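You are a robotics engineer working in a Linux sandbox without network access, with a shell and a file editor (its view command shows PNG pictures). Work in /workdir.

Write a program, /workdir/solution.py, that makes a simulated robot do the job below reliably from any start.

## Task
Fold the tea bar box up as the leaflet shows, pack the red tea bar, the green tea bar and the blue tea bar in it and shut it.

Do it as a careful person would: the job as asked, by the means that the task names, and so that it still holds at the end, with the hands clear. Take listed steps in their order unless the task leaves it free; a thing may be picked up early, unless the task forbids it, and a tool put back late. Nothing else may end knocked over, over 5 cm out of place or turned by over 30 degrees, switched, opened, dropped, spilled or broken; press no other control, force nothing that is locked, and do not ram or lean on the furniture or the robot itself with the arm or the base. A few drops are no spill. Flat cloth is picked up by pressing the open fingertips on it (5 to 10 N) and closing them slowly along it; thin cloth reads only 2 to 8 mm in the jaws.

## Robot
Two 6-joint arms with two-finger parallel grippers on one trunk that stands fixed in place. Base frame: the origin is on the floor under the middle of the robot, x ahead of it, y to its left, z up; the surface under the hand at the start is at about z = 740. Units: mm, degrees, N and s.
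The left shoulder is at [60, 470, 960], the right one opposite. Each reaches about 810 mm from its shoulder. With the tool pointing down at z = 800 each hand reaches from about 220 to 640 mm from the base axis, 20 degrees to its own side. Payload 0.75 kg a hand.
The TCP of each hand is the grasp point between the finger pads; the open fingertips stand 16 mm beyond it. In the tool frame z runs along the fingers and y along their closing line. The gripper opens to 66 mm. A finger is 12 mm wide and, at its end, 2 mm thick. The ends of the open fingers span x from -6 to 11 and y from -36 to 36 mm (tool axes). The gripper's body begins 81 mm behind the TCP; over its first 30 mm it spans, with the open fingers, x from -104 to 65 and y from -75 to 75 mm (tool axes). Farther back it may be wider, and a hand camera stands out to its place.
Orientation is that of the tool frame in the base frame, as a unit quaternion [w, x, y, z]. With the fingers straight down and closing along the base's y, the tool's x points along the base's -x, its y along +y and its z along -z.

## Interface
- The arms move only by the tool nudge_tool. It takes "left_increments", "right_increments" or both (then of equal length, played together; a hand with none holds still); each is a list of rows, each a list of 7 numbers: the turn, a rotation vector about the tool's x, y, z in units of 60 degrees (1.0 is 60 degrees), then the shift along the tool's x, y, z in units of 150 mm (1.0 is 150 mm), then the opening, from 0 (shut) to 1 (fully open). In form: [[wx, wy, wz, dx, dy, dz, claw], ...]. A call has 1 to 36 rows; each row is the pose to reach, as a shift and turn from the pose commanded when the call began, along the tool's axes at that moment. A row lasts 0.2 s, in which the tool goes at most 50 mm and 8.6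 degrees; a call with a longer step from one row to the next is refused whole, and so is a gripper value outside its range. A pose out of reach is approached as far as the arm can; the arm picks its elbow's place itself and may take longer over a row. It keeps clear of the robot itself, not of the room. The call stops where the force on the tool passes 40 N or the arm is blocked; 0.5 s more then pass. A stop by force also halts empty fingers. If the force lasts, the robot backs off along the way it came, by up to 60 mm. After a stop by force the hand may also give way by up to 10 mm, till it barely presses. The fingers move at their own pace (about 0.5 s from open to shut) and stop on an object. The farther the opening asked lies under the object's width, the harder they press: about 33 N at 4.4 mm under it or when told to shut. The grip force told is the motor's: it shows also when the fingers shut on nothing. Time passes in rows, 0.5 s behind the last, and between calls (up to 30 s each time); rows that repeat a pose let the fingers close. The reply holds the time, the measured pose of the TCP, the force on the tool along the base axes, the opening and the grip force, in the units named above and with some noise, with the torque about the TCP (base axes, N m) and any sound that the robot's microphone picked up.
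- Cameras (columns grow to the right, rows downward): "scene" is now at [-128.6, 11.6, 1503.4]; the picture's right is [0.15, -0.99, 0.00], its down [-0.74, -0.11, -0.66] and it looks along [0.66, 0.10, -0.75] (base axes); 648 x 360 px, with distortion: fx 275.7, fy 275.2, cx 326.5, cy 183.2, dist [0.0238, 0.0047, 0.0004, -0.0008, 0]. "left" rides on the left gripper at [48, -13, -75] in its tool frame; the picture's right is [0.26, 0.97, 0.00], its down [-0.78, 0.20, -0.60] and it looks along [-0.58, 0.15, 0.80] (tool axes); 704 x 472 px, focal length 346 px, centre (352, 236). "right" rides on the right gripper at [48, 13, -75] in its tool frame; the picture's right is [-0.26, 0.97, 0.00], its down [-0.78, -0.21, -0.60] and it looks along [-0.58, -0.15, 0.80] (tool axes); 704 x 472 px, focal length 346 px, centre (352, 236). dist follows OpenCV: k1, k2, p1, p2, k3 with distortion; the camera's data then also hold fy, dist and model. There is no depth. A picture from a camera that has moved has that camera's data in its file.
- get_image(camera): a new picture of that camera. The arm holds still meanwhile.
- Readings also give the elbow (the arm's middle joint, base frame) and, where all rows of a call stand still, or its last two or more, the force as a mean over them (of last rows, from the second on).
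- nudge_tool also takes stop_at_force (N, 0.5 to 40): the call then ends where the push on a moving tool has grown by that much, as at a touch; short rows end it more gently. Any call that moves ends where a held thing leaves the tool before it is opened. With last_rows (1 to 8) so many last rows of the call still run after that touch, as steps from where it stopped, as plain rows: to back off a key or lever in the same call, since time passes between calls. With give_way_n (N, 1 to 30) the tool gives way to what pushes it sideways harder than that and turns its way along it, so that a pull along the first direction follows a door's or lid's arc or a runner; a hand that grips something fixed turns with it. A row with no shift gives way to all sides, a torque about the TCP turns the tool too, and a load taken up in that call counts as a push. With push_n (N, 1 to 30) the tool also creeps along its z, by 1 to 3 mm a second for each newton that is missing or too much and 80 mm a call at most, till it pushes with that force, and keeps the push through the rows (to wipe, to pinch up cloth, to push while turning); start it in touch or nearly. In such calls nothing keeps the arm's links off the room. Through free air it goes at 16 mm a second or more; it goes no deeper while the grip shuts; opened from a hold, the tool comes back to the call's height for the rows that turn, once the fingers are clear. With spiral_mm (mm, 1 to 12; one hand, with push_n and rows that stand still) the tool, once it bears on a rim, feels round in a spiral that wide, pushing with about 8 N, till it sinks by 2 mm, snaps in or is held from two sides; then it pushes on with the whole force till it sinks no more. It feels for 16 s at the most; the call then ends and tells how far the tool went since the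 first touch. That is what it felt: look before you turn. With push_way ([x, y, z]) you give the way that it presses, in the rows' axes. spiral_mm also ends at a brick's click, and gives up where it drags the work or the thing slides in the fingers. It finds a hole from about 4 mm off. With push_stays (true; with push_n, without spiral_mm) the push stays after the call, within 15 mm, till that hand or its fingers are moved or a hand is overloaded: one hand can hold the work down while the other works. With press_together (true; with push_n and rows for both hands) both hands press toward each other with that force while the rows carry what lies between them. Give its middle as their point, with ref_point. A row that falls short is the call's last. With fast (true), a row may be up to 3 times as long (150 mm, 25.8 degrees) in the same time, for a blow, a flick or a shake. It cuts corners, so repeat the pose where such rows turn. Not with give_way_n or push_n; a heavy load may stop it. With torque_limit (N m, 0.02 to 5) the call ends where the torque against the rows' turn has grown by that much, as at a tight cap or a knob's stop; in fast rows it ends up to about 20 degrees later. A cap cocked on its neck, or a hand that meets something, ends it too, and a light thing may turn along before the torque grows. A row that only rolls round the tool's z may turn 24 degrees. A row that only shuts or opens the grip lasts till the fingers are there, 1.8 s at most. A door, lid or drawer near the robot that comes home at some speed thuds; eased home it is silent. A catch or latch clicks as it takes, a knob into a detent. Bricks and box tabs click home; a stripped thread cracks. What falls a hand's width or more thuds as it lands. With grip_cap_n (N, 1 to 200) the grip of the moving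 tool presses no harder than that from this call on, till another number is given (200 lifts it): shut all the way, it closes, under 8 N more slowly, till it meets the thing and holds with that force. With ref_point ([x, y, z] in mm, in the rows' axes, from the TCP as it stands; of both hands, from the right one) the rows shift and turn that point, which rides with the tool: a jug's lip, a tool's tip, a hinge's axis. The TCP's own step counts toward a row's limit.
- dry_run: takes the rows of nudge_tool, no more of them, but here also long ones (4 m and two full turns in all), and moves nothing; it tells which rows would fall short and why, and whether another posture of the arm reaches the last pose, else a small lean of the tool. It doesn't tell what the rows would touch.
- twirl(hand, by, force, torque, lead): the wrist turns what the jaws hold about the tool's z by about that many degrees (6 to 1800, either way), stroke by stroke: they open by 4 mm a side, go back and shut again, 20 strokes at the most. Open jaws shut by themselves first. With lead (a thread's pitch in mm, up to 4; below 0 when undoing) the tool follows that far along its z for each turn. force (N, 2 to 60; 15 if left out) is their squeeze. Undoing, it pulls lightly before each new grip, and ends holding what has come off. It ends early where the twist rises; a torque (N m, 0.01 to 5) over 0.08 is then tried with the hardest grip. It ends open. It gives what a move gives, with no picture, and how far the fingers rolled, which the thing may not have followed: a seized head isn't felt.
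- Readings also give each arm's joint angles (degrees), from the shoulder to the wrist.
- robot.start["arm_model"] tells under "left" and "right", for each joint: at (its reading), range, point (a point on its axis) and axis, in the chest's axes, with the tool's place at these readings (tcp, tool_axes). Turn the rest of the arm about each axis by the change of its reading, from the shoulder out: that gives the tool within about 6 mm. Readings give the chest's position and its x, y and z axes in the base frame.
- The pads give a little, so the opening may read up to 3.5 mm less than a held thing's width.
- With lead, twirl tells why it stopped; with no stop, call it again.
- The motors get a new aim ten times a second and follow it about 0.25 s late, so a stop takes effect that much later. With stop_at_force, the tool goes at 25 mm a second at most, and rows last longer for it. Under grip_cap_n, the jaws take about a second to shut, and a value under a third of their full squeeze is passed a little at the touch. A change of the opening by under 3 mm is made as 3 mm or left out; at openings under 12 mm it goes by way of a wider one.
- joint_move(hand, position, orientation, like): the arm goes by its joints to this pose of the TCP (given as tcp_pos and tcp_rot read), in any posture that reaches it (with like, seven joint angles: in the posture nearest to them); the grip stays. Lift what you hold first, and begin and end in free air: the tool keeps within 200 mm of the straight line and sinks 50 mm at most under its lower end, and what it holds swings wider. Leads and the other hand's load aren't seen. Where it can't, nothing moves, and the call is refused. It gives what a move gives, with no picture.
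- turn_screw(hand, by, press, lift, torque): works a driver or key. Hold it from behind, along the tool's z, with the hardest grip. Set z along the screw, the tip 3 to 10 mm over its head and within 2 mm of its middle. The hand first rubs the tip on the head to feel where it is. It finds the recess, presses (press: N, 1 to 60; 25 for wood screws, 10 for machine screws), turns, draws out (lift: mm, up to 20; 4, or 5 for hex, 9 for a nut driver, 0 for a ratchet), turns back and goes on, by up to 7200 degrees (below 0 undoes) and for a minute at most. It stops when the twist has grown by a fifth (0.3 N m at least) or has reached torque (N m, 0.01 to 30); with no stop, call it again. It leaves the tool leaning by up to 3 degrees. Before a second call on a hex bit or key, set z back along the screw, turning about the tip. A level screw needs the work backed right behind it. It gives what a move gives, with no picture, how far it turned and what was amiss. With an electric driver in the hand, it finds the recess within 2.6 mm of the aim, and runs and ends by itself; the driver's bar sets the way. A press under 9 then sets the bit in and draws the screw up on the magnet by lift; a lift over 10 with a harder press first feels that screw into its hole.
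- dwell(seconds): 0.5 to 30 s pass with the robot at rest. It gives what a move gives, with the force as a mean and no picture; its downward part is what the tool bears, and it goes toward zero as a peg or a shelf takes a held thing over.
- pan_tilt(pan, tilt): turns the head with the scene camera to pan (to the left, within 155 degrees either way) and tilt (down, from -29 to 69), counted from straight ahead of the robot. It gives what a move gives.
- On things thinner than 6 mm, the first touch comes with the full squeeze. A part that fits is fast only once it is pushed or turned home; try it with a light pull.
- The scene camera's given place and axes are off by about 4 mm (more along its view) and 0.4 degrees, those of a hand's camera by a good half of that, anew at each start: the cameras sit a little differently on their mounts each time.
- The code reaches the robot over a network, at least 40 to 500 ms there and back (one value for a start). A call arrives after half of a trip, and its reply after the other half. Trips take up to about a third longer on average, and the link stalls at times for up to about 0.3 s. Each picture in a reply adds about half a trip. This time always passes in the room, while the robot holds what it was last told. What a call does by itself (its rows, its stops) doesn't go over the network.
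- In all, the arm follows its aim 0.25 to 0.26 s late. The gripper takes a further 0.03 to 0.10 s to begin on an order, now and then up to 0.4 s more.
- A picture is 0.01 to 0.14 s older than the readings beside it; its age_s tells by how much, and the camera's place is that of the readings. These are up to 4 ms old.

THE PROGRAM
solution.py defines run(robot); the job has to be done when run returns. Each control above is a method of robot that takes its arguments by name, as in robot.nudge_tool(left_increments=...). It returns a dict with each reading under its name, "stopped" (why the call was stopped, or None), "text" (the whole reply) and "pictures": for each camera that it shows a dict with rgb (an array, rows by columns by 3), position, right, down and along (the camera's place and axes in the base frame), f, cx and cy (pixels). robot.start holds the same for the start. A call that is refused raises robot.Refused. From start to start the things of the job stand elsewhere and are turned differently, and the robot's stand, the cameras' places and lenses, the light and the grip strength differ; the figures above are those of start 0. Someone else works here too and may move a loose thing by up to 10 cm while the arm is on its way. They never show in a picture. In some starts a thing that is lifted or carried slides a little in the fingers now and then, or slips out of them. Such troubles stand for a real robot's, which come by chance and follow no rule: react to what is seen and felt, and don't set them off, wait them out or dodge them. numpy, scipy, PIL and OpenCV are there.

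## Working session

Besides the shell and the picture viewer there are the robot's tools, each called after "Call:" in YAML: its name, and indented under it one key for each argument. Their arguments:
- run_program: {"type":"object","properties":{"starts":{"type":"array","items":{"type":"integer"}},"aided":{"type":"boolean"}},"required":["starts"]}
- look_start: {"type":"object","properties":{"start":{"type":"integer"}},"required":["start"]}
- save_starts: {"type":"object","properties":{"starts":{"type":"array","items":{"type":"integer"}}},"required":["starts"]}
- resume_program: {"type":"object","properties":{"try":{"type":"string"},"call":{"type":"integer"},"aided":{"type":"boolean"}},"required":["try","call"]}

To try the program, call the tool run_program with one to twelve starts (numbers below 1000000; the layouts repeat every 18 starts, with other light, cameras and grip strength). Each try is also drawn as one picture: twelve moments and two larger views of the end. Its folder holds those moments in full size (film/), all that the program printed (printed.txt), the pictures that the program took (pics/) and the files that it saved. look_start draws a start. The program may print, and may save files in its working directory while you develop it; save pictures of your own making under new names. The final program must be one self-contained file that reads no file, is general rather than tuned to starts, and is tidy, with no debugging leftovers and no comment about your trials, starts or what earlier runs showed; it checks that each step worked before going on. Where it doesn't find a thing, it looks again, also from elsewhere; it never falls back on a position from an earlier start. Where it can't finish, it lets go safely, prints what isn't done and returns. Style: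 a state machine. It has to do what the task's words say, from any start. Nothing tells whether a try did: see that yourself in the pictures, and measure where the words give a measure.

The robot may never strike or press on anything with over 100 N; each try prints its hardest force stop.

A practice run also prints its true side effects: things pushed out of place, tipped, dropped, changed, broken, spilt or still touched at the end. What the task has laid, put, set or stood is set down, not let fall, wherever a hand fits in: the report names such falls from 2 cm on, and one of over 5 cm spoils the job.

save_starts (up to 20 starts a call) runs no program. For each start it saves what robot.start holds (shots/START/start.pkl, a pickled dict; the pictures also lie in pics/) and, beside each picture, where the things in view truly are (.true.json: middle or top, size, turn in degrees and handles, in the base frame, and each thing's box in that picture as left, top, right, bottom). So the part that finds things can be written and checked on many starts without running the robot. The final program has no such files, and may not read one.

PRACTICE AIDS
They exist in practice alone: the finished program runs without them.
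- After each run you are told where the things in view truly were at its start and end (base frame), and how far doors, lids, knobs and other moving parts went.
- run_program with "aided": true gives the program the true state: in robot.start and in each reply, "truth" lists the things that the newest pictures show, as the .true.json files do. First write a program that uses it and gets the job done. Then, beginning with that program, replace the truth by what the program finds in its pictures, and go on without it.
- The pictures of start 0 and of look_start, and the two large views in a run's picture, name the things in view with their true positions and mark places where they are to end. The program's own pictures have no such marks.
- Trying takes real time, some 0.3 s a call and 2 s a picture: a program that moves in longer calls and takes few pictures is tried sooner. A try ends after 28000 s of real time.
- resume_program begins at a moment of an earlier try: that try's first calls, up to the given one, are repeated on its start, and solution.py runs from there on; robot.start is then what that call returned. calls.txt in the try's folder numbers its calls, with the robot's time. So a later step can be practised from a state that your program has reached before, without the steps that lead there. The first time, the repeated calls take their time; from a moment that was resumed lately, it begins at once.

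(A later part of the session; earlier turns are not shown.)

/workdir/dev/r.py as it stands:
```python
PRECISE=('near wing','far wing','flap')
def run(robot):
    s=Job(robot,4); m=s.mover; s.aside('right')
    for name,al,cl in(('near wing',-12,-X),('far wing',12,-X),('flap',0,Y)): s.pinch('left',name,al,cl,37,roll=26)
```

```bash
cd /workdir; ls; ls dev runs; wc -l dev/*.py; cat dev/b.sh
```

```text
__pycache__
dev
pics
runs
shots
solution.py
start0
dev:
b.sh
base.py
box.py
e1.py
e2.py
e3.py
exp.py
fake.py
flat.py
kin.py
l.py
l.sh
mont.py
motion.py
r.py

runs:
002_start0
003_start0
004_start0
004_start4
005_start0
006_start0
007_start0
008_start0
009_start0
010_start0
011_start0
012_start0
013_start0
014_start0
015_start0
016_start0
017_start0
018_start0
019_start0
020_start0
021_start0
022_start0
023_start0
024_start0
025_start0
026_start0
027_start0
028_start0
029_start0
030_start0
031_start0
031_start4
032_start0
032_start4
033_start0
033_start4
034_start4
035_start4
036_start4
037_start4
038_start4
039_start4
040_start4
041_start4
   32 dev/base.py
   64 dev/box.py
   82 dev/e1.py
  196 dev/e2.py
  221 dev/e3.py
   74 dev/exp.py
   52 dev/fake.py
   53 dev/flat.py
   30 dev/kin.py
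   13 dev/l.py
   16 dev/mont.py
  326 dev/motion.py
    4 dev/r.py
 1163 total
#!/bin/sh
cd /workdir; (cat dev/motion.py dev/box.py dev/exp.py; if [ -n "$1" ]; then python3 -c "import glob;print('STATE=',repr(open(glob.glob('runs/$1*/state$2.pkl')[0],'rb').read()))"; else echo STATE=None; fi; cat dev/e3.py dev/r.py) > solution.py; python3 -m py_compile solution.py
```

```bash
cd /workdir; cat dev/motion.py; cat dev/box.py
```

```text
from collections import namedtuple

import cv2
import numpy as np
from scipy.ndimage import gaussian_filter1d, map_coordinates
from scipy.optimize import least_squares
from scipy.spatial.transform import Rotation

HANDS = ("left", "right")
TABLE_Z = 740.0
X, Y, Z = np.eye(3)
DOWN = np.diag([-1.0, 1.0, -1.0])
FULL_OPENING = 66.0
TIP = 16.0


class Trouble(Exception):
    """A step did not go as it should."""


# ------------------------------------------------------------------ poses

def vec(*v):
    return np.array(v, float)


def unit(v):
    v = np.asarray(v, float)
    return v / np.linalg.norm(v)


def sin(degrees):
    return np.sin(np.radians(degrees))


def cos(degrees):
    return np.cos(np.radians(degrees))


def turn(v):
    """Rotation matrix of a rotation vector given in degrees."""
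    x, y, z = v
    a = (x * x + y * y + z * z) ** 0.5
    if a < 1e-10:
        return np.eye(3)
    k = np.array([[0, -z, y], [z, 0, -x], [-y, x, 0]]) / a
    return np.eye(3) + sin(a) * k + (1 - cos(a)) * k @ k


def turn_of(R):
    """Rotation vector, in degrees, of a rotation matrix."""
    return np.degrees(cv2.Rodrigues(np.ascontiguousarray(R))[0].ravel()) if np.trace(R) < 2.99 \
        else np.degrees([R[2, 1] - R[1, 2], R[0, 2] - R[2, 0], R[1, 0] - R[0, 1]]) / 2


class Pose:
    """A rigid placement."""

    def __init__(self, p=(0, 0, 0), R=None):
        self.p = np.array(p, float)
        self.R = np.eye(3) if R is None else R

    def __matmul__(self, other):
        if isinstance(other, Pose):
            return Pose(self.p + self.R @ other.p, self.R @ other.R)
        return np.asarray(other, float) @ self.R.T + self.p

    def inverse(self):
        return Pose(-self.R.T @ self.p, self.R.T)

    def shifted(self, d):
        return Pose(self.p + d, self.R)


def tool_axes(along, closing):
    """Tool orientation with the fingers along one direction and the closing line nearest to another."""
    z = unit(along)
    y = unit(closing - z * np.dot(closing, z))
    return np.array([np.cross(y, z), y, z]).T


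# ------------------------------------------------------------------ arms

Step = namedtuple("Step", "q way command opening")


class Arm:
    """Kinematics of one arm, with its calibration and its joints' sag and friction."""

    JOINTS = [0, 1, 3, 4, 5, 6]
    GIVE = np.array([0.5, 0.2, 0.25, 1.2, 0.35, 0.0])  # degrees per N m

    def __init__(self, start, hand):
        self.hand = hand
        self.side = s = 1 if hand == "left" else -1
        self.range = np.array(start["arm_model"][hand]["range"])[self.JOINTS]
        self.points = np.array([[60, 470 * s, 912], [60, 470 * s, 960], [119.55, 470 * s, 1260],
                                [119.55, 470 * s, 1460], [119.55, 470 * s, 1560], [119.55, 470 * s, 1664.7]])
        self.axes = np.array([-s * Z, Y, Y, -s * Z, Y, -s * Z])
        self.tcp = vec(119.55, 470 * s, 1759.75)
        self.offset = np.zeros(6)
        self.mount = Pose()
        self.lag = np.zeros((2, 6))
        self.way = np.zeros(6)
        self.opening = FULL_OPENING
        self.push = np.zeros(3)
        self.strain = np.zeros(6)
        self.take_reading(start)
        self.aim = self.q.copy()
        self.command = self.forward(self.q)

    def forward(self, q, jacobian=False):
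        R, t = np.eye(3), np.zeros(3)
        points, axes = np.empty((6, 3)), np.empty((6, 3))
        for i in range(6):
            points[i], axes[i] = R @ self.points[i] + t, R @ self.axes[i]
            R = R @ turn(self.axes[i] * q[i])
            t = points[i] - R @ self.points[i]
        pose = Pose(R @ self.tcp + t, R)
        if jacobian:
            return pose, np.r_[np.radians(np.cross(axes, pose.p - points).T), axes.T]
        return pose

    def inverse(self, pose, near):
        """The joint angles for a pose that lie nearest to the given ones, or None if it is out of reach."""
        s, upper, fore, crook = self.side, np.hypot(59.55, 300), 300.0, np.degrees(np.arctan2(59.55, 300))
        x, y, z = pose.p - 199.75 * pose.R[:, 2] - self.points[1]
        bend = (x * x + y * y + z * z - upper ** 2 - fore ** 2) / (2 * upper * fore)
        if abs(bend) > 0.997:
            return None
        bend = np.degrees(np.arccos(bend))
        waist = np.degrees(np.arctan2(y, x))
        lean = np.degrees(np.arctan2(np.hypot(x, y), z) - np.arctan2(fore * sin(bend), upper + fore * cos(bend)))
        M = (turn(Z * waist) @ turn(Y * (lean + bend))).T @ pose.R
        best = None
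        for flip in (1, -1):
            wrist = np.degrees([-s * np.arctan2(flip * M[1, 2], flip * M[0, 2]), flip * np.arccos(np.clip(M[2, 2], -1, 1)),
                                -s * np.arctan2(flip * M[2, 1], -flip * M[2, 0])])
            q = np.r_[-s * waist, lean - crook, bend + crook, wrist]
            if (q > self.range[:, 0] + 3).all() and (q < self.range[:, 1] - 3).all():
                if best is None or abs(q - near).sum() < abs(best - near).sum():
                    best = q
        return best

    def take_reading(self, reply):
        w, x, y, z = reply[self.hand + "_tcp_rot"]
        read = Pose(reply[self.hand + "_tcp_pos"], Rotation.from_quat([x, y, z, w]).as_matrix())
        q = np.array(reply[self.hand + "_joint angles"])[self.JOINTS]
        now, J = self.forward(q, True)
        self.q = q + J[:3].T @ np.linalg.solve(J[:3] @ J[:3].T + 4 * np.eye(3), read.p - now.p)
        self.read = read
        self.force = np.array(reply[self.hand + "_force"])
        self.width = reply[self.hand + "_grip_width"]

    @property
    def pose(self):
        """Where the tool truly is."""
        return self.forward(self.q + self.offset)

    @property
    def target(self):
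        """Where the tool is meant to be."""
        return self.forward(self.aim + self.offset)

    def expected_lag(self, q, way):
        """By how much the joints come to rest off their command after moving the given ways."""
        reach = np.hypot(*(self.forward(q).p - self.points[0])[:2]) / 550
        sag = vec(0, 1.22 * reach, 0.55, 0.05, 0.15, 0)
        band = vec(0.28, 0.76 * reach ** 0.5, 0.45, 0.15, 0.15, 0.25)
        return sag - band * way + self.lag[0] * (1 - way) / 2 + self.lag[1] * (1 + way) / 2

    def learn_lag(self, before):
        """Corrects the expected lag by what was left over after a move through free air."""
        rest = self.q - self.aim
        for j in range(6):
            if (self.q[j] - before[j]) * self.way[j] > 0.1 and abs(rest[j]) < 1.5:
                self.lag[int(self.way[j] > 0), j] += (0.5 if j < 3 else 0.3) * rest[j]

    def command_for(self, q, way):
        """The pose to command so that the joints come to rest at q and the fingertips press with self.push."""
        pose, J = self.forward(q, True)
        torque = (np.degrees(J[:3].T @ self.push) + J[3:].T @ np.cross(TIP * pose.R[:, 2], self.push)) / 1000
        return self.forward(q - self.expected_lag(q, way) + self.GIVE * torque + self.strain)

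    def steps(self, poses, openings):
        """The steps that take the tool through true poses."""
        q, way, steps = self.aim, self.way.copy(), []
        for pose, opening in zip(poses, openings):
            new = self.inverse(pose, q + self.offset)
            if new is None or abs(new - self.offset - q).max() > 60:
                raise Trouble(f"the {self.hand} hand can't reach {np.round(pose.p)}")
            new -= self.offset
            way = np.where(abs(new - q) > 0.01, np.sign(new - q), way)
            if self.push[2] < -1:
                way = np.where(abs(new - q) > 0.03, way, 0) * [1, 0, 1, 1, 1, 1] + [0, 1, 0, 0, 0, 0]
            q = new
            steps.append(Step(q, way, self.command_for(q, way), float(opening)))
        return [Step(self.aim, steps[0].way, self.command_for(self.aim, steps[0].way), self.opening)] + steps

    def row(self, step):
        move = self.command.inverse() @ step.command
        return [*(turn_of(move.R) / 60).tolist(), *(move.p / 150).tolist(), step.opening / FULL_OPENING]


def blend(a, b, t, pivot=0 * Z):
    """The pose at the share t of the way from a to b, with the tool point `pivot` going in a straight line."""
    R = turn(turn_of(b.R @ a.R.T) * t) @ a.R
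    return Pose((a @ pivot) * (1 - t) + (b @ pivot) * t - R @ pivot, R)


def between(a, b, mm, degrees, pivot=0 * Z):
    """Evenly spaced poses from a to b, without a."""
    way = max(np.linalg.norm(b @ pivot - a @ pivot), np.linalg.norm(b.p - a.p))
    n = int(max(1, np.ceil(way / mm), np.ceil(np.linalg.norm(turn_of(b.R @ a.R.T)) / degrees)))
    return [blend(a, b, k / n, pivot) for k in range(1, n + 1)]


class Mover:
    """Plays paths of true tool poses on the robot."""

    def __init__(self, robot):
        self.robot = robot
        self.reply = robot.start
        self.arms = {hand: Arm(robot.start, hand) for hand in HANDS}

    def note(self, reply):
        self.reply = reply
        for arm in self.arms.values():
            arm.take_reading(reply)

    def jump(self, hand, pose, like=None):
        """Goes to a pose by the joints, which also makes the commanded pose known."""
        arm = self.arms[hand]
        q = arm.inverse(pose, vec(45, 40, 60, 0, 70, 0) if like is None else like)
        if q is None:
            raise Trouble(f"the {hand} hand can't reach {np.round(pose.p)}")
        q -= arm.offset
        way = np.where(abs(q - arm.q) > 0.3, np.sign(q - arm.q), 0)
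        command = arm.forward(q - arm.expected_lag(q, way))
        x, y, z, w = Rotation.from_matrix(command.R).as_quat()
        self.note(self.robot.joint_move(hand=hand, position=command.p.tolist(), orientation=[w, x, y, z],
                                        like=np.insert(q, 2, 0).tolist()))
        arm.aim, arm.way, arm.command = q, way, command

    def within_limits(self, steps):
        """Splits the steps that are too long for one row."""
        fine = {hand: [] for hand in steps}
        last = {hand: self.arms[hand].command for hand in steps}
        for row in zip(*steps.values()):
            row = dict(zip(steps, row))
            parts = max(len(between(last[hand], step.command, 47, 8.2)) for hand, step in row.items())
            for hand, step in row.items():
                fine[hand] += [step._replace(command=blend(last[hand], step.command, k / parts))
                               for k in range(1, parts + 1)]
                last[hand] = step.command
        return fine

    def send(self, steps, **options):
        """Plays the steps of each hand, one a row; returns why it stopped, or None."""
        count = max(map(len, steps.values()))
        steps = self.within_limits({hand: path + path[-1:] * (count - len(path)) for hand, path in steps.items()})
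        for first in range(0, max(map(len, steps.values())), 36):
            part = {hand: path[first:first + 36] for hand, path in steps.items()}
            rows = {hand + "_increments": [self.arms[hand].row(step) for step in part[hand]] for hand in part}
            self.note(self.robot.nudge_tool(**rows, **options))
            stop = self.reply["stopped"] or ("out of reach" in self.reply["text"] and "out of reach") or None
            for hand in part:
                arm = self.arms[hand]
                arm.aim, arm.way, arm.command, arm.opening = part[hand][-1]
                if stop:
                    arm.aim, arm.way, arm.command = arm.q.copy(), np.zeros(6), arm.read
            if self.reply["stopped"]:
                self.restore([hand for hand in HANDS if hand not in part])
            if stop:
                return stop
        return None

    def restore(self, hands):
        """A stop makes both arms' commands equal to their readings: this sends the idle ones their aims again."""
        for hand in hands:
            arm, reply = self.arms[hand], self.reply
            arm.command = arm.read
            if arm.push.any():
                step = arm.steps([arm.target], [arm.opening])[-1]
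                self.note(self.robot.nudge_tool(**{hand + "_increments": [arm.row(step)]}))
                arm.command, self.reply = step.command, reply

    def play(self, hand, poses, openings=None, free=False, **options):
        """Plays one pose a row, with one opening for all rows or one for each."""
        arm, before = self.arms[hand], self.arms[hand].q
        openings = np.broadcast_to(arm.opening if openings is None else openings, len(poses))
        stop = self.send({hand: arm.steps(poses, openings)}, **options)
        if free and not stop:
            arm.learn_lag(before)
        return stop

    def settle(self, *hands, within=0.8):
        """Trims free hands onto their targets, joint by joint."""
        for _ in range(4):
            steps = {}
            for hand in hands:
                arm = self.arms[hand]
                if np.linalg.norm(arm.pose @ (TIP * Z) - arm.target @ (TIP * Z)) > within:
                    miss = arm.aim - arm.q
                    way = np.where(abs(miss) > [0.04, 0.04, 0.05, 0.12, 0.12, 0.3], np.sign(miss), 0)
                    steps[hand] = [Step(arm.aim, way, arm.command_for(arm.aim, way), arm.opening)]
            if not steps:
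                return
            self.send(steps)
            for hand in steps:
                arm = self.arms[hand]
                for j in np.flatnonzero(arm.way):
                    arm.lag[int(arm.way[j] > 0), j] += 0.8 * np.clip(arm.q[j] - arm.aim[j], -0.5, 0.5)

    def stiffen(self, hand, limit):
        """Makes up for what a load has bent the joints by, as long as the force stays under the limit."""
        arm = self.arms[hand]
        if np.linalg.norm(arm.force) < limit:
            arm.strain = arm.strain + 0.8 * np.clip(arm.aim - arm.q, -1.2, 1.2)

    def go(self, hand, *poses, mm=30, degrees=7, opening=None, **options):
        """Takes a hand through the poses on straight lines."""
        rows = [self.arms[hand].target]
        for pose in poses:
            rows += between(rows[-1], pose, mm, degrees, TIP * Z)
        return self.play(hand, rows[1:], opening, **options)


# ------------------------------------------------------------------ the box

CARD = 3.0
Panel = namedtuple("Panel", "parent hinge outward outline")


def mirrored(half):
    return half + [(-x, y) for x, y in half[::-1]]


def blank_panels():
    """The panels of the flat blank. x runs along the front wall, y from the front wall to the lid."""
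    panels = {
        "base": Panel(None, None, None, mirrored([(86.5, -71.6), (86.5, 71.6)])),
        "front wall": Panel("base", (0, -71.6), -Y, mirrored([(87.5, -116.6), (87.5, -71.6)])),
        "wall top": Panel("front wall", (0, -116.6), -Y, mirrored([(83.5, -123.4), (83.5, -116.6)])),
        "inner wall": Panel("wall top", (0, -123.4), -Y, mirrored(
            [(30, -165.5), (32, -168.5), (62, -168.5), (64, -165.5), (80.5, -165.5), (83.5, -123.4)])),
        "back wall": Panel("base", (0, 71.6), Y, mirrored([(86.5, 71.6), (86.5, 116.6)])),
        "lid": Panel("back wall", (0, 116.6), Y, mirrored([(82, 116.6), (82, 249.2)])),
        "flap": Panel("lid", (0, 249.2), Y, mirrored([(77.5, 249.2), (65, 286)])),
    }
    for side, s in (("near", -1), ("far", 1)):
        for name, parent, hinge, outward, outline in (
                (" side", "base", (86.5, 0), s * X, [(86.5, -68.2), (131.5, -68.2), (131.5, 68.2), (86.5, 68.2)]),
                (" front ear", side + " side", (109, -68.2), -Y,
                 [(89, -126), (120, -126), (130, -107), (130, -68.2), (89, -68.2)]),
                (" back ear", side + " side", (109, 68.2), Y,
                 [(89.6, 68.2), (130, 68.2), (130, 100), (120, 120.7), (89.6, 120.7)]),
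                (" wing", "lid", (82, 183), s * X, [(82, 123.3), (89, 125), (96, 129.5), (103, 137), (111, 148),
                                                    (119, 163), (119, 229), (82, 243)])):
            panels[side + name] = Panel(parent, (s * hinge[0], hinge[1]), outward, [(s * x, y) for x, y in outline][::s])
    return panels


PANELS = blank_panels()


class Box:
    """Where the box lies and how far each crease is folded."""

    def __init__(self, x, y, yaw):
        self.place = vec(x, y, yaw)
        self.angles = {name: 0.0 for name in PANELS if name != "base"}

    @property
    def pose(self):
        return Pose([*self.place[:2], TABLE_Z], turn(Z * self.place[2]))

    def panel_pose(self, name, angles=None):
        """Takes points of the flat blank to where this panel has them now."""
        if name == "base":
            return self.pose
        panel, angle = PANELS[name], {**self.angles, **(angles or {})}[name]
        R, hinge = turn(np.cross(panel.outward, Z) * angle), vec(*panel.hinge, CARD / 2)
        return self.panel_pose(panel.parent, angles) @ Pose(hinge - R @ hinge, R)

    def crease(self, name, along=0.0, angles=None):
        """The frame of a crease: x out along the unfolded panel, y along the crease, z to the box's inner face."""
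        panel = PANELS[name]
        R = np.array([panel.outward, np.cross(Z, panel.outward), Z]).T
        return self.panel_pose(panel.parent, angles) @ Pose(vec(*panel.hinge, 0) + R[:, 1] * along, R)
```

```bash
cd /workdir; cat dev/e3.py; cat dev/r.py
```

```text
PARK={'left':Pose([280,380,1000],tool_axes(-Z,-X)),'right':Pose([300,-300,980],tool_axes(-Z,X))}
CLOSING={'left':-X,'right':X}
def kept(a): return max(0,.57*(a-11.4))
def way(a): return vec(cos(a),sin(a))
def leaning(closing,x=0,y=0):
    return tool_axes(-vec(np.tan(np.radians(x)),np.tan(np.radians(y)),1),closing)
def fingertip(point,normal,axes,opening=0.0,finger=0):
    middle=vec(2.5,finger*(opening/2+1),TIP); half=vec(6,1 if finger else opening/2+2,0)
    return Pose(point+normal*(abs(normal@axes)@half)-axes@middle,axes)
def jaws(frame,closing,out,z,tilt,w=0,outer=False):
    """tool over a crease frame; one fingertip at (out, z); tilt>0 leans the hand to the inside"""
    sg=1 if (-frame.R[:,0])@closing>0 else -1
    R=tool_axes([sin(tilt),0,-cos(tilt)],-sg*X)
    return frame@Pose(vec(out,0,z)-R@vec(2.5,-sg*w/2 if outer else sg*w/2,TIP),R)
CAM=True
CHAIN=('front wall','wall top','inner wall')
BACK=('back wall','lid')
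class Job:
    def __init__(s,robot,n=0):
        s.robot=Counted(robot); s.mover=Mover(s.robot); s.arms=s.mover.arms
        for h,o in zip(HANDS,OFF[n]): s.arms[h].offset=np.array(o)
        s.box=true_box(robot.start)
        if STATE:
            A,s.box.place,s.box.angles,s.robot.n=pickle.loads(STATE)
            for h in HANDS:
                d=A[h]; d['command']=Pose(*d['command']); s.arms[h].__dict__.update(d)
    def look(s,tag='look',cams='scene'):
        for c in cams.split():
            r=s.robot.get_image(camera=c); true_box(r,s.box)
        s.seen=r
        pickle.dump(({h:{k:(v.p,v.R) if k=='command' else v for k,v in a.__dict__.items() if k in('lag','way','opening','push','strain','aim','command','known')} for h,a in s.arms.items()},s.box.place,s.box.angles,s.robot.n),open(f'state{s.robot.n}.pkl','wb'))
        log(f"#{s.robot.n} {tag}",s.box.place,' '.join(f"{short(k)}={v:.0f}" for k,v in s.box.angles.items() if abs(v)>=2))
    def over(s,h,above):
        m,a=s.mover,s.arms[h]
        try:
            Q=np.array([st.q for st in a.steps(between(a.target,above,40,8),[0]*99)]); smooth=hasattr(a,'known') and abs(np.diff(Q,axis=0)).max()<22 and abs(Q[:,4]).min()>12
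        except Trouble: smooth=False
        if not smooth: m.jump(h,above); a.known=1; log('jump',h)
    def come(s,h,start,opening,up=60,frm=Z):
        m,a=s.mover,s.arms[h]; above=start.shifted(frm*up); s.over(h,above)
        near=start.shifted(frm*6)
        m.play(h,between(a.target,above,40,8)+between(above,near,25,8)+between(near,start,4,8),opening,free=True,grip_cap_n=200); m.settle(h,within=1.2)
    def land(s,h,pose,force,opening,up=60):
        m,a=s.mover,s.arms[h]
        s.come(h,pose.shifted(Z*5),opening,up)
        m.go(h,pose.shifted(-Z*3),mm=3)
        a.push=-Z*force*.8; m.go(h,pose,mm=3)
        for k in range(3):
            d=force-a.force[2]
            if abs(d)<4: break
            a.push=a.push-Z*d*.8; m.go(h,pose)
    def unload(s,h):
        a=s.arms[h]; a.push=np.zeros(3); a.strain=np.zeros(6); s.mover.go(h,a.target.shifted(Z*1.5))
    def lift(s,h,up=70):
        a=s.arms[h]; a.push=np.zeros(3); a.strain=np.zeros(6); s.mover.go(h,a.target.shifted(Z*2),a.target.shifted(Z*up))
    def drag(s,goal):
        m=s.mover
        f={'left':lambda b:b.pose@fingertip(vec(0,183,CARD),Z,leaning(-X)),'right':lambda b:b.pose@fingertip(vec(0,-80,CARD),Z,leaning(X,0,-25))}
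        for k in range(3):
            a=s.box.place
            if (abs(a-goal)<[7,9,2.5]).all(): return
            for h in HANDS: s.land(h,f[h](s.box),11,0)
            n=int(np.hypot(*(goal-a)[:2])/14+abs(goal-a)[2]/4)+2
            m.send({h:s.arms[h].steps([f[h](Box(*(a+(goal-a)*t))) for t in np.arange(1,n+1)/n],[0]*n) for h in HANDS}); report(s,'dragged',HANDS)
            for i in range(3):
                if max(np.linalg.norm(b.pose.p-b.target.p) for b in s.arms.values())<4: break
                for h in HANDS: m.stiffen(h,25)
                m.send({h:b.steps([b.target],[0]) for h,b in s.arms.items()})
            report(s,f'dragged {i}',HANDS)
            for h in HANDS: s.lift(h)
            s.box.place=goal; s.look('dragged')
    def aside(s,h):
        a=s.arms[h]
        if a.push.any(): s.lift(h,80)
        s.mover.go(h,s.box.pose@Pose([0,a.side*230,150],leaning(CLOSING[h],0,a.side*10)),mm=45,free=True)
    def hold(s,h,point,lean,opening=0,force=24):
        a=s.arms[h]
        if a.push.any(): s.lift(h,80)
        s.land(h,s.box.pose@fingertip(vec(*point,CARD),Z,leaning(CLOSING[h],0,a.side*lean),opening),force,opening,80); report(s,'hold',[h])
    def feel(s,h,frame,closing,d):
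        m,a=s.mover,s.arms[h]; at=lambda t:jaws(frame,closing,-d,max(CARD,-68*sin(t)),t,66)
        low=lambda:min((frame.inverse()@(a.pose@vec(2.5,k*35,TIP)))[2] for k in(-1,1))
        s.come(h,at(-6.5).shifted(Z*5),66,65); m.go(h,at(-6.5).shifted(-Z*3),mm=3); a.push=-Z*12; m.go(h,at(-6.5))
        if a.force[2]<8: a.push=a.push-Z*(14-a.force[2]); m.go(h,at(-6.5))
        zo,fo=low(),a.force[2]
        m.play(h,[at(-2.6),at(1.5)]); zi,fi=low()-CARD,a.force[2]
        err=np.degrees((zo-zi)/70); log(f'   feel zo {zo:.2f} ({fo:.0f}) zi {zi:.2f} ({fi:.0f}) err {err:.2f}')
        R=turn(-Y*err); return frame@Pose(vec(-d,0,zi)-R@vec(-d,0,0),R)
    def pinch(s,h,name,along,closing,edge,roll=30,cap=15,bias=-.5,lean=0):
        m,a=s.mover,s.arms[h]; frame=s.box.crease(name,along,dict.fromkeys(s.box.angles,0))
        d=66-edge-7; t0=-np.degrees(3/68)+bias; w=59
        if CAM: s.over(h,jaws(frame,closing,-d,80,0,66)); m.go(h,jaws(frame,closing,-d,80,0,66),opening=66); s.robot.get_image(camera=h)
        at=lambda t,w,z=CARD:jaws(frame,closing,-d+66-w,z,t,w+2*np.clip(t/3,0,2))
        pads=lambda:np.round([(frame.inverse()@(a.pose@vec(2.5,k*a.width/2,TIP)))[[0,2]] for k in(-1,1)],1).tolist()
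        s.land(h,at(t0,66),28,66,70); o=f"f {a.force[2]} {pads()}"
        m.play(h,[at(t0,w)]*4,edge-8,grip_cap_n=cap); o+=f" f {a.force[2]} {pads()} g {m.reply[h+'_gripper_force']}"; log('  ',o); report(s,'squeezed',[h])
        P=[at(t,w) for t in np.r_[t0+1.2,np.linspace(2,roll,6)]]
        m.play(h,P[:3]); report(s,f'pinch first',[h])
        m.play(h,P[3:]); report(s,f'second',[h])
        s.unload(h); last=at(roll,w,CARD+5)
        m.play(h,[last.shifted(frame.R[:,0]*k) for k in(0,2,4,6)]+between(last,last.shifted(Z*60+frame.R[:,0]*14),30,8),66,grip_cap_n=200)
        s.box.angles[name]=16; s.look('look',h+' scene')
    def force_path(s,h,poses,openings=None,chunk=3,within=2.5,limit=24,tag=None):
        m,a=s.mover,s.arms[h]; W=np.broadcast_to(a.opening if openings is None else openings,len(poses))
        for k in range(0,len(poses),chunk):
            stop=m.play(h,poses[k:k+chunk],W[k:k+chunk])
            if stop and 'held' in stop: m.play(h,poses[k:k+chunk][-1:],W[k:k+chunk][-1:])
            for i in range(3):
                if np.linalg.norm(a.pose@(TIP*Z)-a.target@(TIP*Z))<within or np.linalg.norm(a.force)>limit: break
                m.stiffen(h,limit); m.play(h,[a.target])
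            if tag: report(s,f'{tag} {k} i{i}',[h])
    def arc(s,name,along,closing,length,final,tilt=-8):
        m,a=s.mover,s.arms['left']; th0=s.box.angles[name]; frame=s.box.crease(name,along)
        edge=lambda t:length*way(t)+1.5*way(t-90)+[0,1.5]
        low=min(edge(th0)[1]-2.5,9)
        tip=lambda t,pre:jaws(frame,closing,*(edge(t)-low*way(max(t,86+tilt))-pre*way(max(t-90,0))),tilt,66,True)
        s.come('left',tip(th0,-6),66)
        m.play('left',[tip(th0,0),tip(th0,5)]+[tip(t,np.interp(t,[60,120],[5,2])) for t in np.linspace(th0,120,11)[1:]]); report(s,f'arc 120',['left'])
        s.force_path('left',[tip(t,0) for t in np.linspace(120,final,7)[1:]],within=1.5,limit=26,tag='arc')
        a.strain=np.zeros(6); P=[tip(t,-2) for t in np.linspace(final,kept(final)-10,7)]
        m.play('left',P+between(P[-1],P[-1].shifted(Z*60),30,8)); s.box.angles[name]=kept(final); s.look()
    def ear(s,h,name,final,r=44,z=17):
        m,a=s.mover,s.arms[h]; panel=PANELS[name]; side=PANELS[panel.parent]
        inward,along=-side.outward,panel.outward; outer=-np.sign(CLOSING[h]@inward)
        hinge=vec(side.hinge[0],panel.hinge[1],z)-inward*z*cos(s.box.angles[panel.parent]); R=leaning(CLOSING[h],0,along[1]*24)
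        def at(b,w,finger,clear=0,r=r):
            n=along*sin(b)-inward*cos(b)
            return s.box.pose@fingertip(hinge+r*(along*cos(b)+inward*sin(b))+n*(1.5+clear),n,R,w,finger),w
        astride=lambda b,gap,clear=0:at(b,min(66,r*sin(b)-1.5*cos(b)+1.5+gap),-outer,clear)
        play=lambda P:m.play(h,[p for p,w in P+P[-1:]],[w for p,w in P[:1]+P])
        b0=s.box.angles[name]
        start=(at(min(b0,30),40,outer,8) if b0>0 else at(0,40,outer,10-58*sin(b0)))[0]
        s.come(h,start,40,55); first=np.clip(b0,0,30)
        play([(p,40) for p in between(start,at(first,40,outer)[0],15,8)]+[at(b,np.interp(b,[20,70],[40,22]),outer) for b in np.linspace(first,102,8)[1:]]+[at(102,w,outer,0,34) for w in(10,0)]); report(s,'ear 102',[h])
        play([at(84,w,-outer,0,34) for w in(0,14,28,42,56)]+[astride(b,np.interp(b,[90,130,final],[13,4,0])) for b in np.linspace(96,final,8)]+[astride(final,0)]); report(s,'ear squeezed',[h])
        P=[astride(b,np.interp(b,[110,final],[20,8]),3) for b in np.linspace(final,kept(final)-10,6)]
        play(P+[(p,P[-1][1]) for p in between(P[-1][0],P[-1][0].shifted(Z*70),35,8)]); s.box.angles[name]=kept(final); s.look()
    def raise_edge(s,h,name,along,closing,edge,names=None,roll=30):
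        for k in range(3):
            if sum(s.box.angles[n] for n in names or [name])>11: break
            s.pinch(h,name,along,closing,edge,roll)
    def sides(s):
        s.aside('left'); s.raise_edge('right','inner wall',-47,Y,45,CHAIN,34); s.aside('right')
        for side,al,cl in(('far side',50,X),('near side',-30,-X)): s.raise_edge('left',side,al,cl,45)
        s.aside('left'); s.hold('right',(0,-50),32,50)
        for side,al,cl in(('near side',-45,-X),('far side',45,-X)): s.arc(side,al,cl,45,159)
    def ears(s):
        s.aside('right'); s.hold('left',(0,100),25,60)
        for name in('near front ear','far front ear'): s.ear('right',name,152)
        s.aside('left'); s.hold('right',(0,-104),8,60)
        for name in('near back ear','far back ear'): s.ear('left',name,172,40)
    def on(s,names,A,y,off=0):
        return (s.box.crease(names[0]).inverse()@(s.box.panel_pose(names[-1],dict(zip(names,A)))@vec(0,y,-off)))[[0,2]]
    def chain_path(s,keys,step=8):
        K=np.array(keys,float); phi=K.sum(1); P=np.linspace(phi[0],phi[-1],int(abs(phi[-1]-phi[0])/step)+2)
        return [vec(*(np.interp(p,phi,K[:,j]) for j in range(K.shape[1]))) for p in P]
    def front(s):
        s.lift('right',80); s.mover.go('right',s.box.pose@Pose([-47,-190,110],leaning(Y,0,-30)),mm=45,free=True); s.hold('left',(0,30),38); s.look()
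    def roll(s,closing=Y,along=-47,tilt=-38):
        m,a=s.mover,s.arms['right']; frame=s.box.crease('front wall',along); A0=vec(*(s.box.angles[k] for k in CHAIN))
        low0=min(s.on(CHAIN,A0,-168.5)[1]-3,12)
        def behind(A,pre,w=0):
            phi=A.sum(); low=np.interp(phi,[A0.sum(),60],[low0,16])
            p=s.on(CHAIN,A,-168.5)-low*way(max(phi,115+tilt))+(2-pre)*way(max(phi-90,0))
            return jaws(frame,closing,*p,tilt,w)
        s.come('right',behind(A0,-7),0)
        A1=np.maximum(A0,0)+[92,7,4]; A1[0]=92
        P=s.chain_path([A0,A1],9)
        W=[np.interp(A.sum(),[85,110],[0,66]) for A in P]
        m.play('right',[behind(A0,0)]+[behind(A,np.interp(A.sum(),[40,80],[5,2]),w) for A,w in zip(P[:6],W)],[0]+W[:6]); report(s,f'raised {P[5]}',HANDS)
        m.play('right',[behind(A,np.interp(A.sum(),[40,80],[5,2]),w) for A,w in zip(P[6:],W[6:])],W[6:]); report(s,f'raised {P[-1]}',['right'])
        def straddle(A):
            phi=A.sum(); i=s.on(CHAIN,A,-123.4-np.interp(phi,[130,205],[31,38]),1)
            t=np.interp(phi,[130,184,212],[tilt,-22,0]); w=min(66,(1.5+np.interp(phi,[150,180],[30,0])-i[0])/cos(t))
            return jaws(frame,closing,*i,t,w),w
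        P=[straddle(A) for A in s.chain_path([A1,(92,50,42),(90,68,57)],7)[1:]]
        s.force_path('right',[p for p,w in P],[w for p,w in P],within=2.5,chunk=4,tag='roll')
        shut=lambda w,z,t=2:jaws(frame,closing,1.5-w,z,t,w)
        K=[(39,20),(37,14),(34,9),(32,6)]
        s.force_path('right',[shut(*k) for k in K],[k[0] for k in K],within=1.5,chunk=2,limit=16,tag='deep')
        a.strain=np.zeros(6)
        for w in(26,20):
            m.play('right',[shut(w+3,6),shut(w,6),shut(w,6)],[a.opening,w+3,w]); report(s,f'closing {w:.0f}',['right'])
        m.play('right',[shut(15,6)]+[shut(10,6)]*4,[a.opening,0,0,0,0],grip_cap_n=16); report(s,'squeezed',HANDS); s.look('squeezed','right')
        m.play('right',[shut(10,6)]*4,0,grip_cap_n=200); report(s,'squeezed hard',HANDS)
        m.play('right',[a.target]*3,[22]*3); report(s,'opened',HANDS); s.look('opened','right')
    def seat(s):
        m,a=s.mover,s.arms['right']; s.lift('right',70); s.aside('left')
        p=s.box.pose@fingertip(vec(0,-67.5,50),Z,leaning(X,0,-8),66)
        s.come('right',p.shifted(Z*4),66,30)
        m.go('right',p.shifted(-Z*4),mm=3); report(s,'touch',['right'])
        for f in(10,20,30):
            a.push=-Z*f; m.go('right',p.shifted(-Z*2)); report(s,f'seat {f}',['right'])
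        s.lift('right',50); s.look('seated','right scene')
    def lid_flaps(s):
        s.hold('right',(0,45),30,60)
        for name,al,cl in(('near wing',-12,-X),('far wing',12,-X),('flap',0,Y)):
            s.raise_edge('left',name,al,cl,37,roll=24); s.arc(name,al,cl,37,178)
    def lift_lid(s,total=62):
        m,a=s.mover,s.arms['left']
        def at(A):
            P=s.box.panel_pose('lid',dict(zip(BACK,A))); R=s.box.pose.R@turn(X*(A.sum()*.9-25))@leaning(-X,14)
            return Pose(P@vec(-78,190,17)-R@vec(2.5,0,TIP),R)
        A0=vec(*(s.box.angles[k] for k in BACK)); s.come('left',at(A0),30)
        m.play('left',[a.target]*4,0,grip_cap_n=10); report(s,'wing gripped',['left'])
        m.play('left',[at(A) for A in s.chain_path([A0,(total*.55,total*.45)],7)]); report(s,'lid lifted',['left'])
        m.play('left',[at(A) for A in s.chain_path([(kept(total*.55),kept(total*.45)),(total*.55,total*.45)],9)[::-1]]); report(s,'lid eased',['left'])
        m.play('left',[a.target]*2+between(a.target,a.target.shifted(-a.target.R[:,2]*60),30,8),30,grip_cap_n=200); s.box.angles.update(zip(BACK,(12,9))); s.look()
    def behind_lid(s,A,low,tilt,pre=0):
        phi=A.sum(); p=s.on(BACK,A,250.7)-low*way(max(phi,115+tilt))+(2-pre)*way(max(phi-90,0))
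        return jaws(s.box.crease('back wall'),Y,*p,tilt)
    def back_wall(s):
        m,a=s.mover,s.arms['left']; A0=vec(*(s.box.angles[k] for k in BACK))
        s.come('left',s.behind_lid(A0,20,-45,-10),0)
        m.play('left',[s.behind_lid(A,20,-45,2) for A in s.chain_path([A0,(54,41)],8)]); report(s,'lid up',['left'])
        K=np.array([(20,54,41),(72,66,39),(108,76,32),(136,90,17)]); P=[s.behind_lid(vec(np.interp(u,K[:,0],K[:,1]),np.interp(u,K[:,0],K[:,2])),u,-45,1) for u in np.linspace(20,136,9)]
        m.play('left',P[:5]); report(s,'slid',['left']); s.force_path('left',P[5:],chunk=4,tag='wall up')
        a.strain=np.zeros(6); out=s.box.pose.R@Y
        m.go('left',a.target.shifted(out*30+Z*8),a.target.shifted(out*110+Z*60),a.target.shifted(out*150+Z*160),mm=20); s.look()
PRECISE=('near wing','far wing','flap')
def run(robot):
    s=Job(robot,4); m=s.mover; s.aside('right')
    for name,al,cl in(('near wing',-12,-X),('far wing',12,-X),('flap',0,Y)): s.pinch('left',name,al,cl,37,roll=26)
```

```bash
cd /workdir; cat dev/exp.py; cat dev/l.py
```

```text
import pickle, json, os
np.set_printoptions(precision=1, suppress=True, linewidth=200)
PRECISE=()
LOG=open('log.txt','w')
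def log(*a): print(*a,file=LOG,flush=True)
NM={'left side':'near side','right side':'far side','left front ear':'near front ear','right front ear':'far front ear','left back ear':'near back ear','right back ear':'far back ear','left lid wing':'near wing','right lid wing':'far wing','lid flap':'flap'}
def short(k): return ''.join(w[0] for w in k.split()).upper()+('ing' if 'wing' in k else '')
def truth(r): return {NM.get(n,n):t for t in r.get('truth',[]) for n in [t['name'].replace('tea bar box ','')]}
def true_box(r,box=None):
    T=truth(r); box=box or Box(0,0,0)
    for k in box.angles:
        if k in T: box.angles[k]=T[k]['now']
    K=[k for k in ('near side','far side','front wall','back wall') if k in T]
    if 'tea bar box' in T:
        b=T['tea bar box']; c=np.array(b['centre'],float)
        A=np.array([(0,0)]+[PANELS[k].hinge for k in K],float); B=np.array([c[:2]]+[T[k]['pivot'][:2] for k in K])
        ax=[np.degrees(np.arctan2(*T[k]['axis'][1::-1]))-np.degrees(np.arctan2(*np.cross(PANELS[k].outward,Z)[1::-1])) for k in K]
        ax=(np.array(ax)+180)%360-180
        box.place=least_squares(lambda x:np.r_[((A@turn(Z*x[2])[:2,:2].T+x[:2])-B).ravel(),x[2]-b['yaw'],(x[2]-ax)],[c[0],c[1],b['yaw']]).x
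    return box
def report(job,tag,hands=(),pic=None):
    m=job.mover; r=m.reply
    if pic:
        for c in pic.split(): r=m.robot.get_image(camera=c)
    T=truth(r); s=' '.join(f"{short(k)}={T[k]['now']:.{int(k in PRECISE)}f}" for k in PANELS if k in T and abs(T[k]['now'])>=(.2 if k in PRECISE else 2))
    b=T.get('tea bar box'); inv=job.box.pose.inverse()
    if b: s+=f" | box {inv@np.array(b['centre'])} yaw {b['yaw']-job.box.place[2]:.0f}"+(f" tilt {b['tilt']}" if b['tilt'] else '')
    for h in hands:
        a=m.arms[h]; s+=f" | {h[0]} tip {inv@(a.pose@(TIP*Z))} e {inv.R@(a.pose@(TIP*Z)-a.target@(TIP*Z))} F {inv.R@a.force} w {a.width}"
    extra=[l for l in m.reply['text'].split('\n') if any(k in l for k in('sound','short','hear','click','slip','left the'))]
    log(f"{m.reply['time']:.0f} #{getattr(m.robot,'n',0)} {tag}: {s}",m.reply['stopped'] or '',*extra)
OFF={0:([0.29,-0.02,0.13,-2.49,0.42,0.26],[1.41,0.54,-0.29,-3.03,-1.11,-1.43]),4:([0.52,0.13,-0.17,-0.58,-0.8,1.92],[0.76,0.18,-0.43,-0.29,-1.33,4.02])}
RANGE=[[-175.0, 175.0], [-104.0, 70.0], [0.0, 0.0], [2.0, 178.0], [-175.0, 175.0], [-105.0, 126.0], [-175.0, 175.0]]
class Counted:
    def __init__(s,robot):
        s.r=robot; s.n=0; s.Refused=robot.Refused; s.start=dict(robot.start); s.start.setdefault('arm_model',{h:{'range':RANGE} for h in HANDS})
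    def __getattr__(s,k):
        def f(**a):
            s.n+=1; r=getattr(s.r,k)(**a)
            if 'left_force' in r: print(s.n,k,[x for x in a if 'incr' in x] or a.get('hand',''),r['left_force'],r['right_force'],r['left_tcp_pos'],r['right_tcp_pos'],r['stopped'] or '')
            return r
        return f
from scipy.spatial import cKDTree
def _box(a,b,st=8):
    g=[np.linspace(a[i],b[i],int(abs(b[i]-a[i])/st)+2) for i in range(3)]; P=np.stack(np.meshgrid(*g),-1).reshape(-1,3)
    return P[((P==np.array(a))|(P==np.array(b))).any(1)]
_BODY=np.concatenate([_box([-32,-75,-100],[27,75,-77]),_box([-38,-20,-135],[15,20,-100]),_box([-104,-26,-125],[-70,26,-95]),_box([-70,-20,-137],[-38,20,-115]),_box([-35,-35,-215],[35,35,-135],12)])
def hand_points(arm,pose,w,q):
    F=[]
    for z in np.r_[16:-36:-4,-45,-55,-65,-75]:
        k=min(16-z,51); hw=6+k*.43 if z>-40 else 20; c=2.5*(1-k/51); i=w/2+.07*(16-z); o=w/2+2+.5*k
        F+=[(c+a*hw,s*y,z) for a in(-1,-.5,0,.5,1) for y in(i,(i+o)/2,o) for s in(1,-1)]
    P=pose@np.concatenate([F,_BODY,_box([27,-13*arm.side-13,-90],[65,-13*arm.side+13,-66])])
    R=turn(arm.axes[0]*q[0])@turn(Y*q[1]); el=arm.points[1]+R@(arm.points[2]-arm.points[1]); wr=pose@(-199.75*Z)
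    d=unit(wr-el); a=unit(np.cross(d,Z)); b=np.cross(d,a)
    C=[el+(wr-el)*t+32*(a*cos(k)+b*sin(k)) for t in np.linspace(0,1,15) for k in range(0,360,45)]
    return np.concatenate([P,C]),len(F)
CLEAR={}
_send=Mover.send
def send(self,steps,**o):
    n=max(map(len,steps.values())); worst=(999,999,999)
    for k in sorted({*range(0,n,2),n-1}):
        P={}
        for h,a in self.arms.items():
            st=steps[h][min(k,len(steps[h])-1)] if h in steps else Step(a.aim,0,0,a.opening)
            P[h]=hand_points(a,a.forward(st.q+a.offset),st.opening,st.q+a.offset)
        d=cKDTree(P['left'][0]).query(P['right'][0],distance_upper_bound=60)[0].min()
        B=np.concatenate([P[h][0][P[h][1]:] for h in steps])
        worst=np.minimum(worst,(d,B[:,2].min()-740,np.hypot(np.maximum(B[:,0]-165,0),np.maximum(B[:,2]-850,0)).min()))
    if worst[0]<18 or worst[1]<22 or worst[2]<15: log(f'   !! clearance hands {worst[0]:.0f} table {worst[1]:.0f} platform {worst[2]:.0f}')
    return _send(self,steps,**o)
Mover.send=send
"""compact view of a log: angles only where they changed"""
import sys,re,glob
for f in sorted(glob.glob(f'/workdir/runs/{sys.argv[1]}*/log.txt')):
    print(f.split('/')[-2]); last={}
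    for l in open(f):
        if len(sys.argv)>2 and not re.search(sys.argv[2],l): continue
        def sub(m):
            k,v=m.group(1),int(m.group(2)); same=k in last and abs(last[k]-v)<=1
            if not same: last[k]=v
            return '' if same else m.group(0)
        l=re.sub(r' ?\b([A-Z]{1,3}(?:ing)?)=(-?\d+)',sub,l.rstrip()); l=re.sub(r'\| box \[ ?-?[01]\.\d? +-?[01]\.\d? +[12]\. ?\] yaw -?[01] ','',l)
        l=re.sub(r'(-?\d+)\.\d?(?=[ \]])',r'\1',l) if '-f' not in sys.argv and 'look' not in l else l
        print(re.sub(r'\[ +','[',re.sub(r' +',' ',l)).replace(' ]',']')[:190])
```

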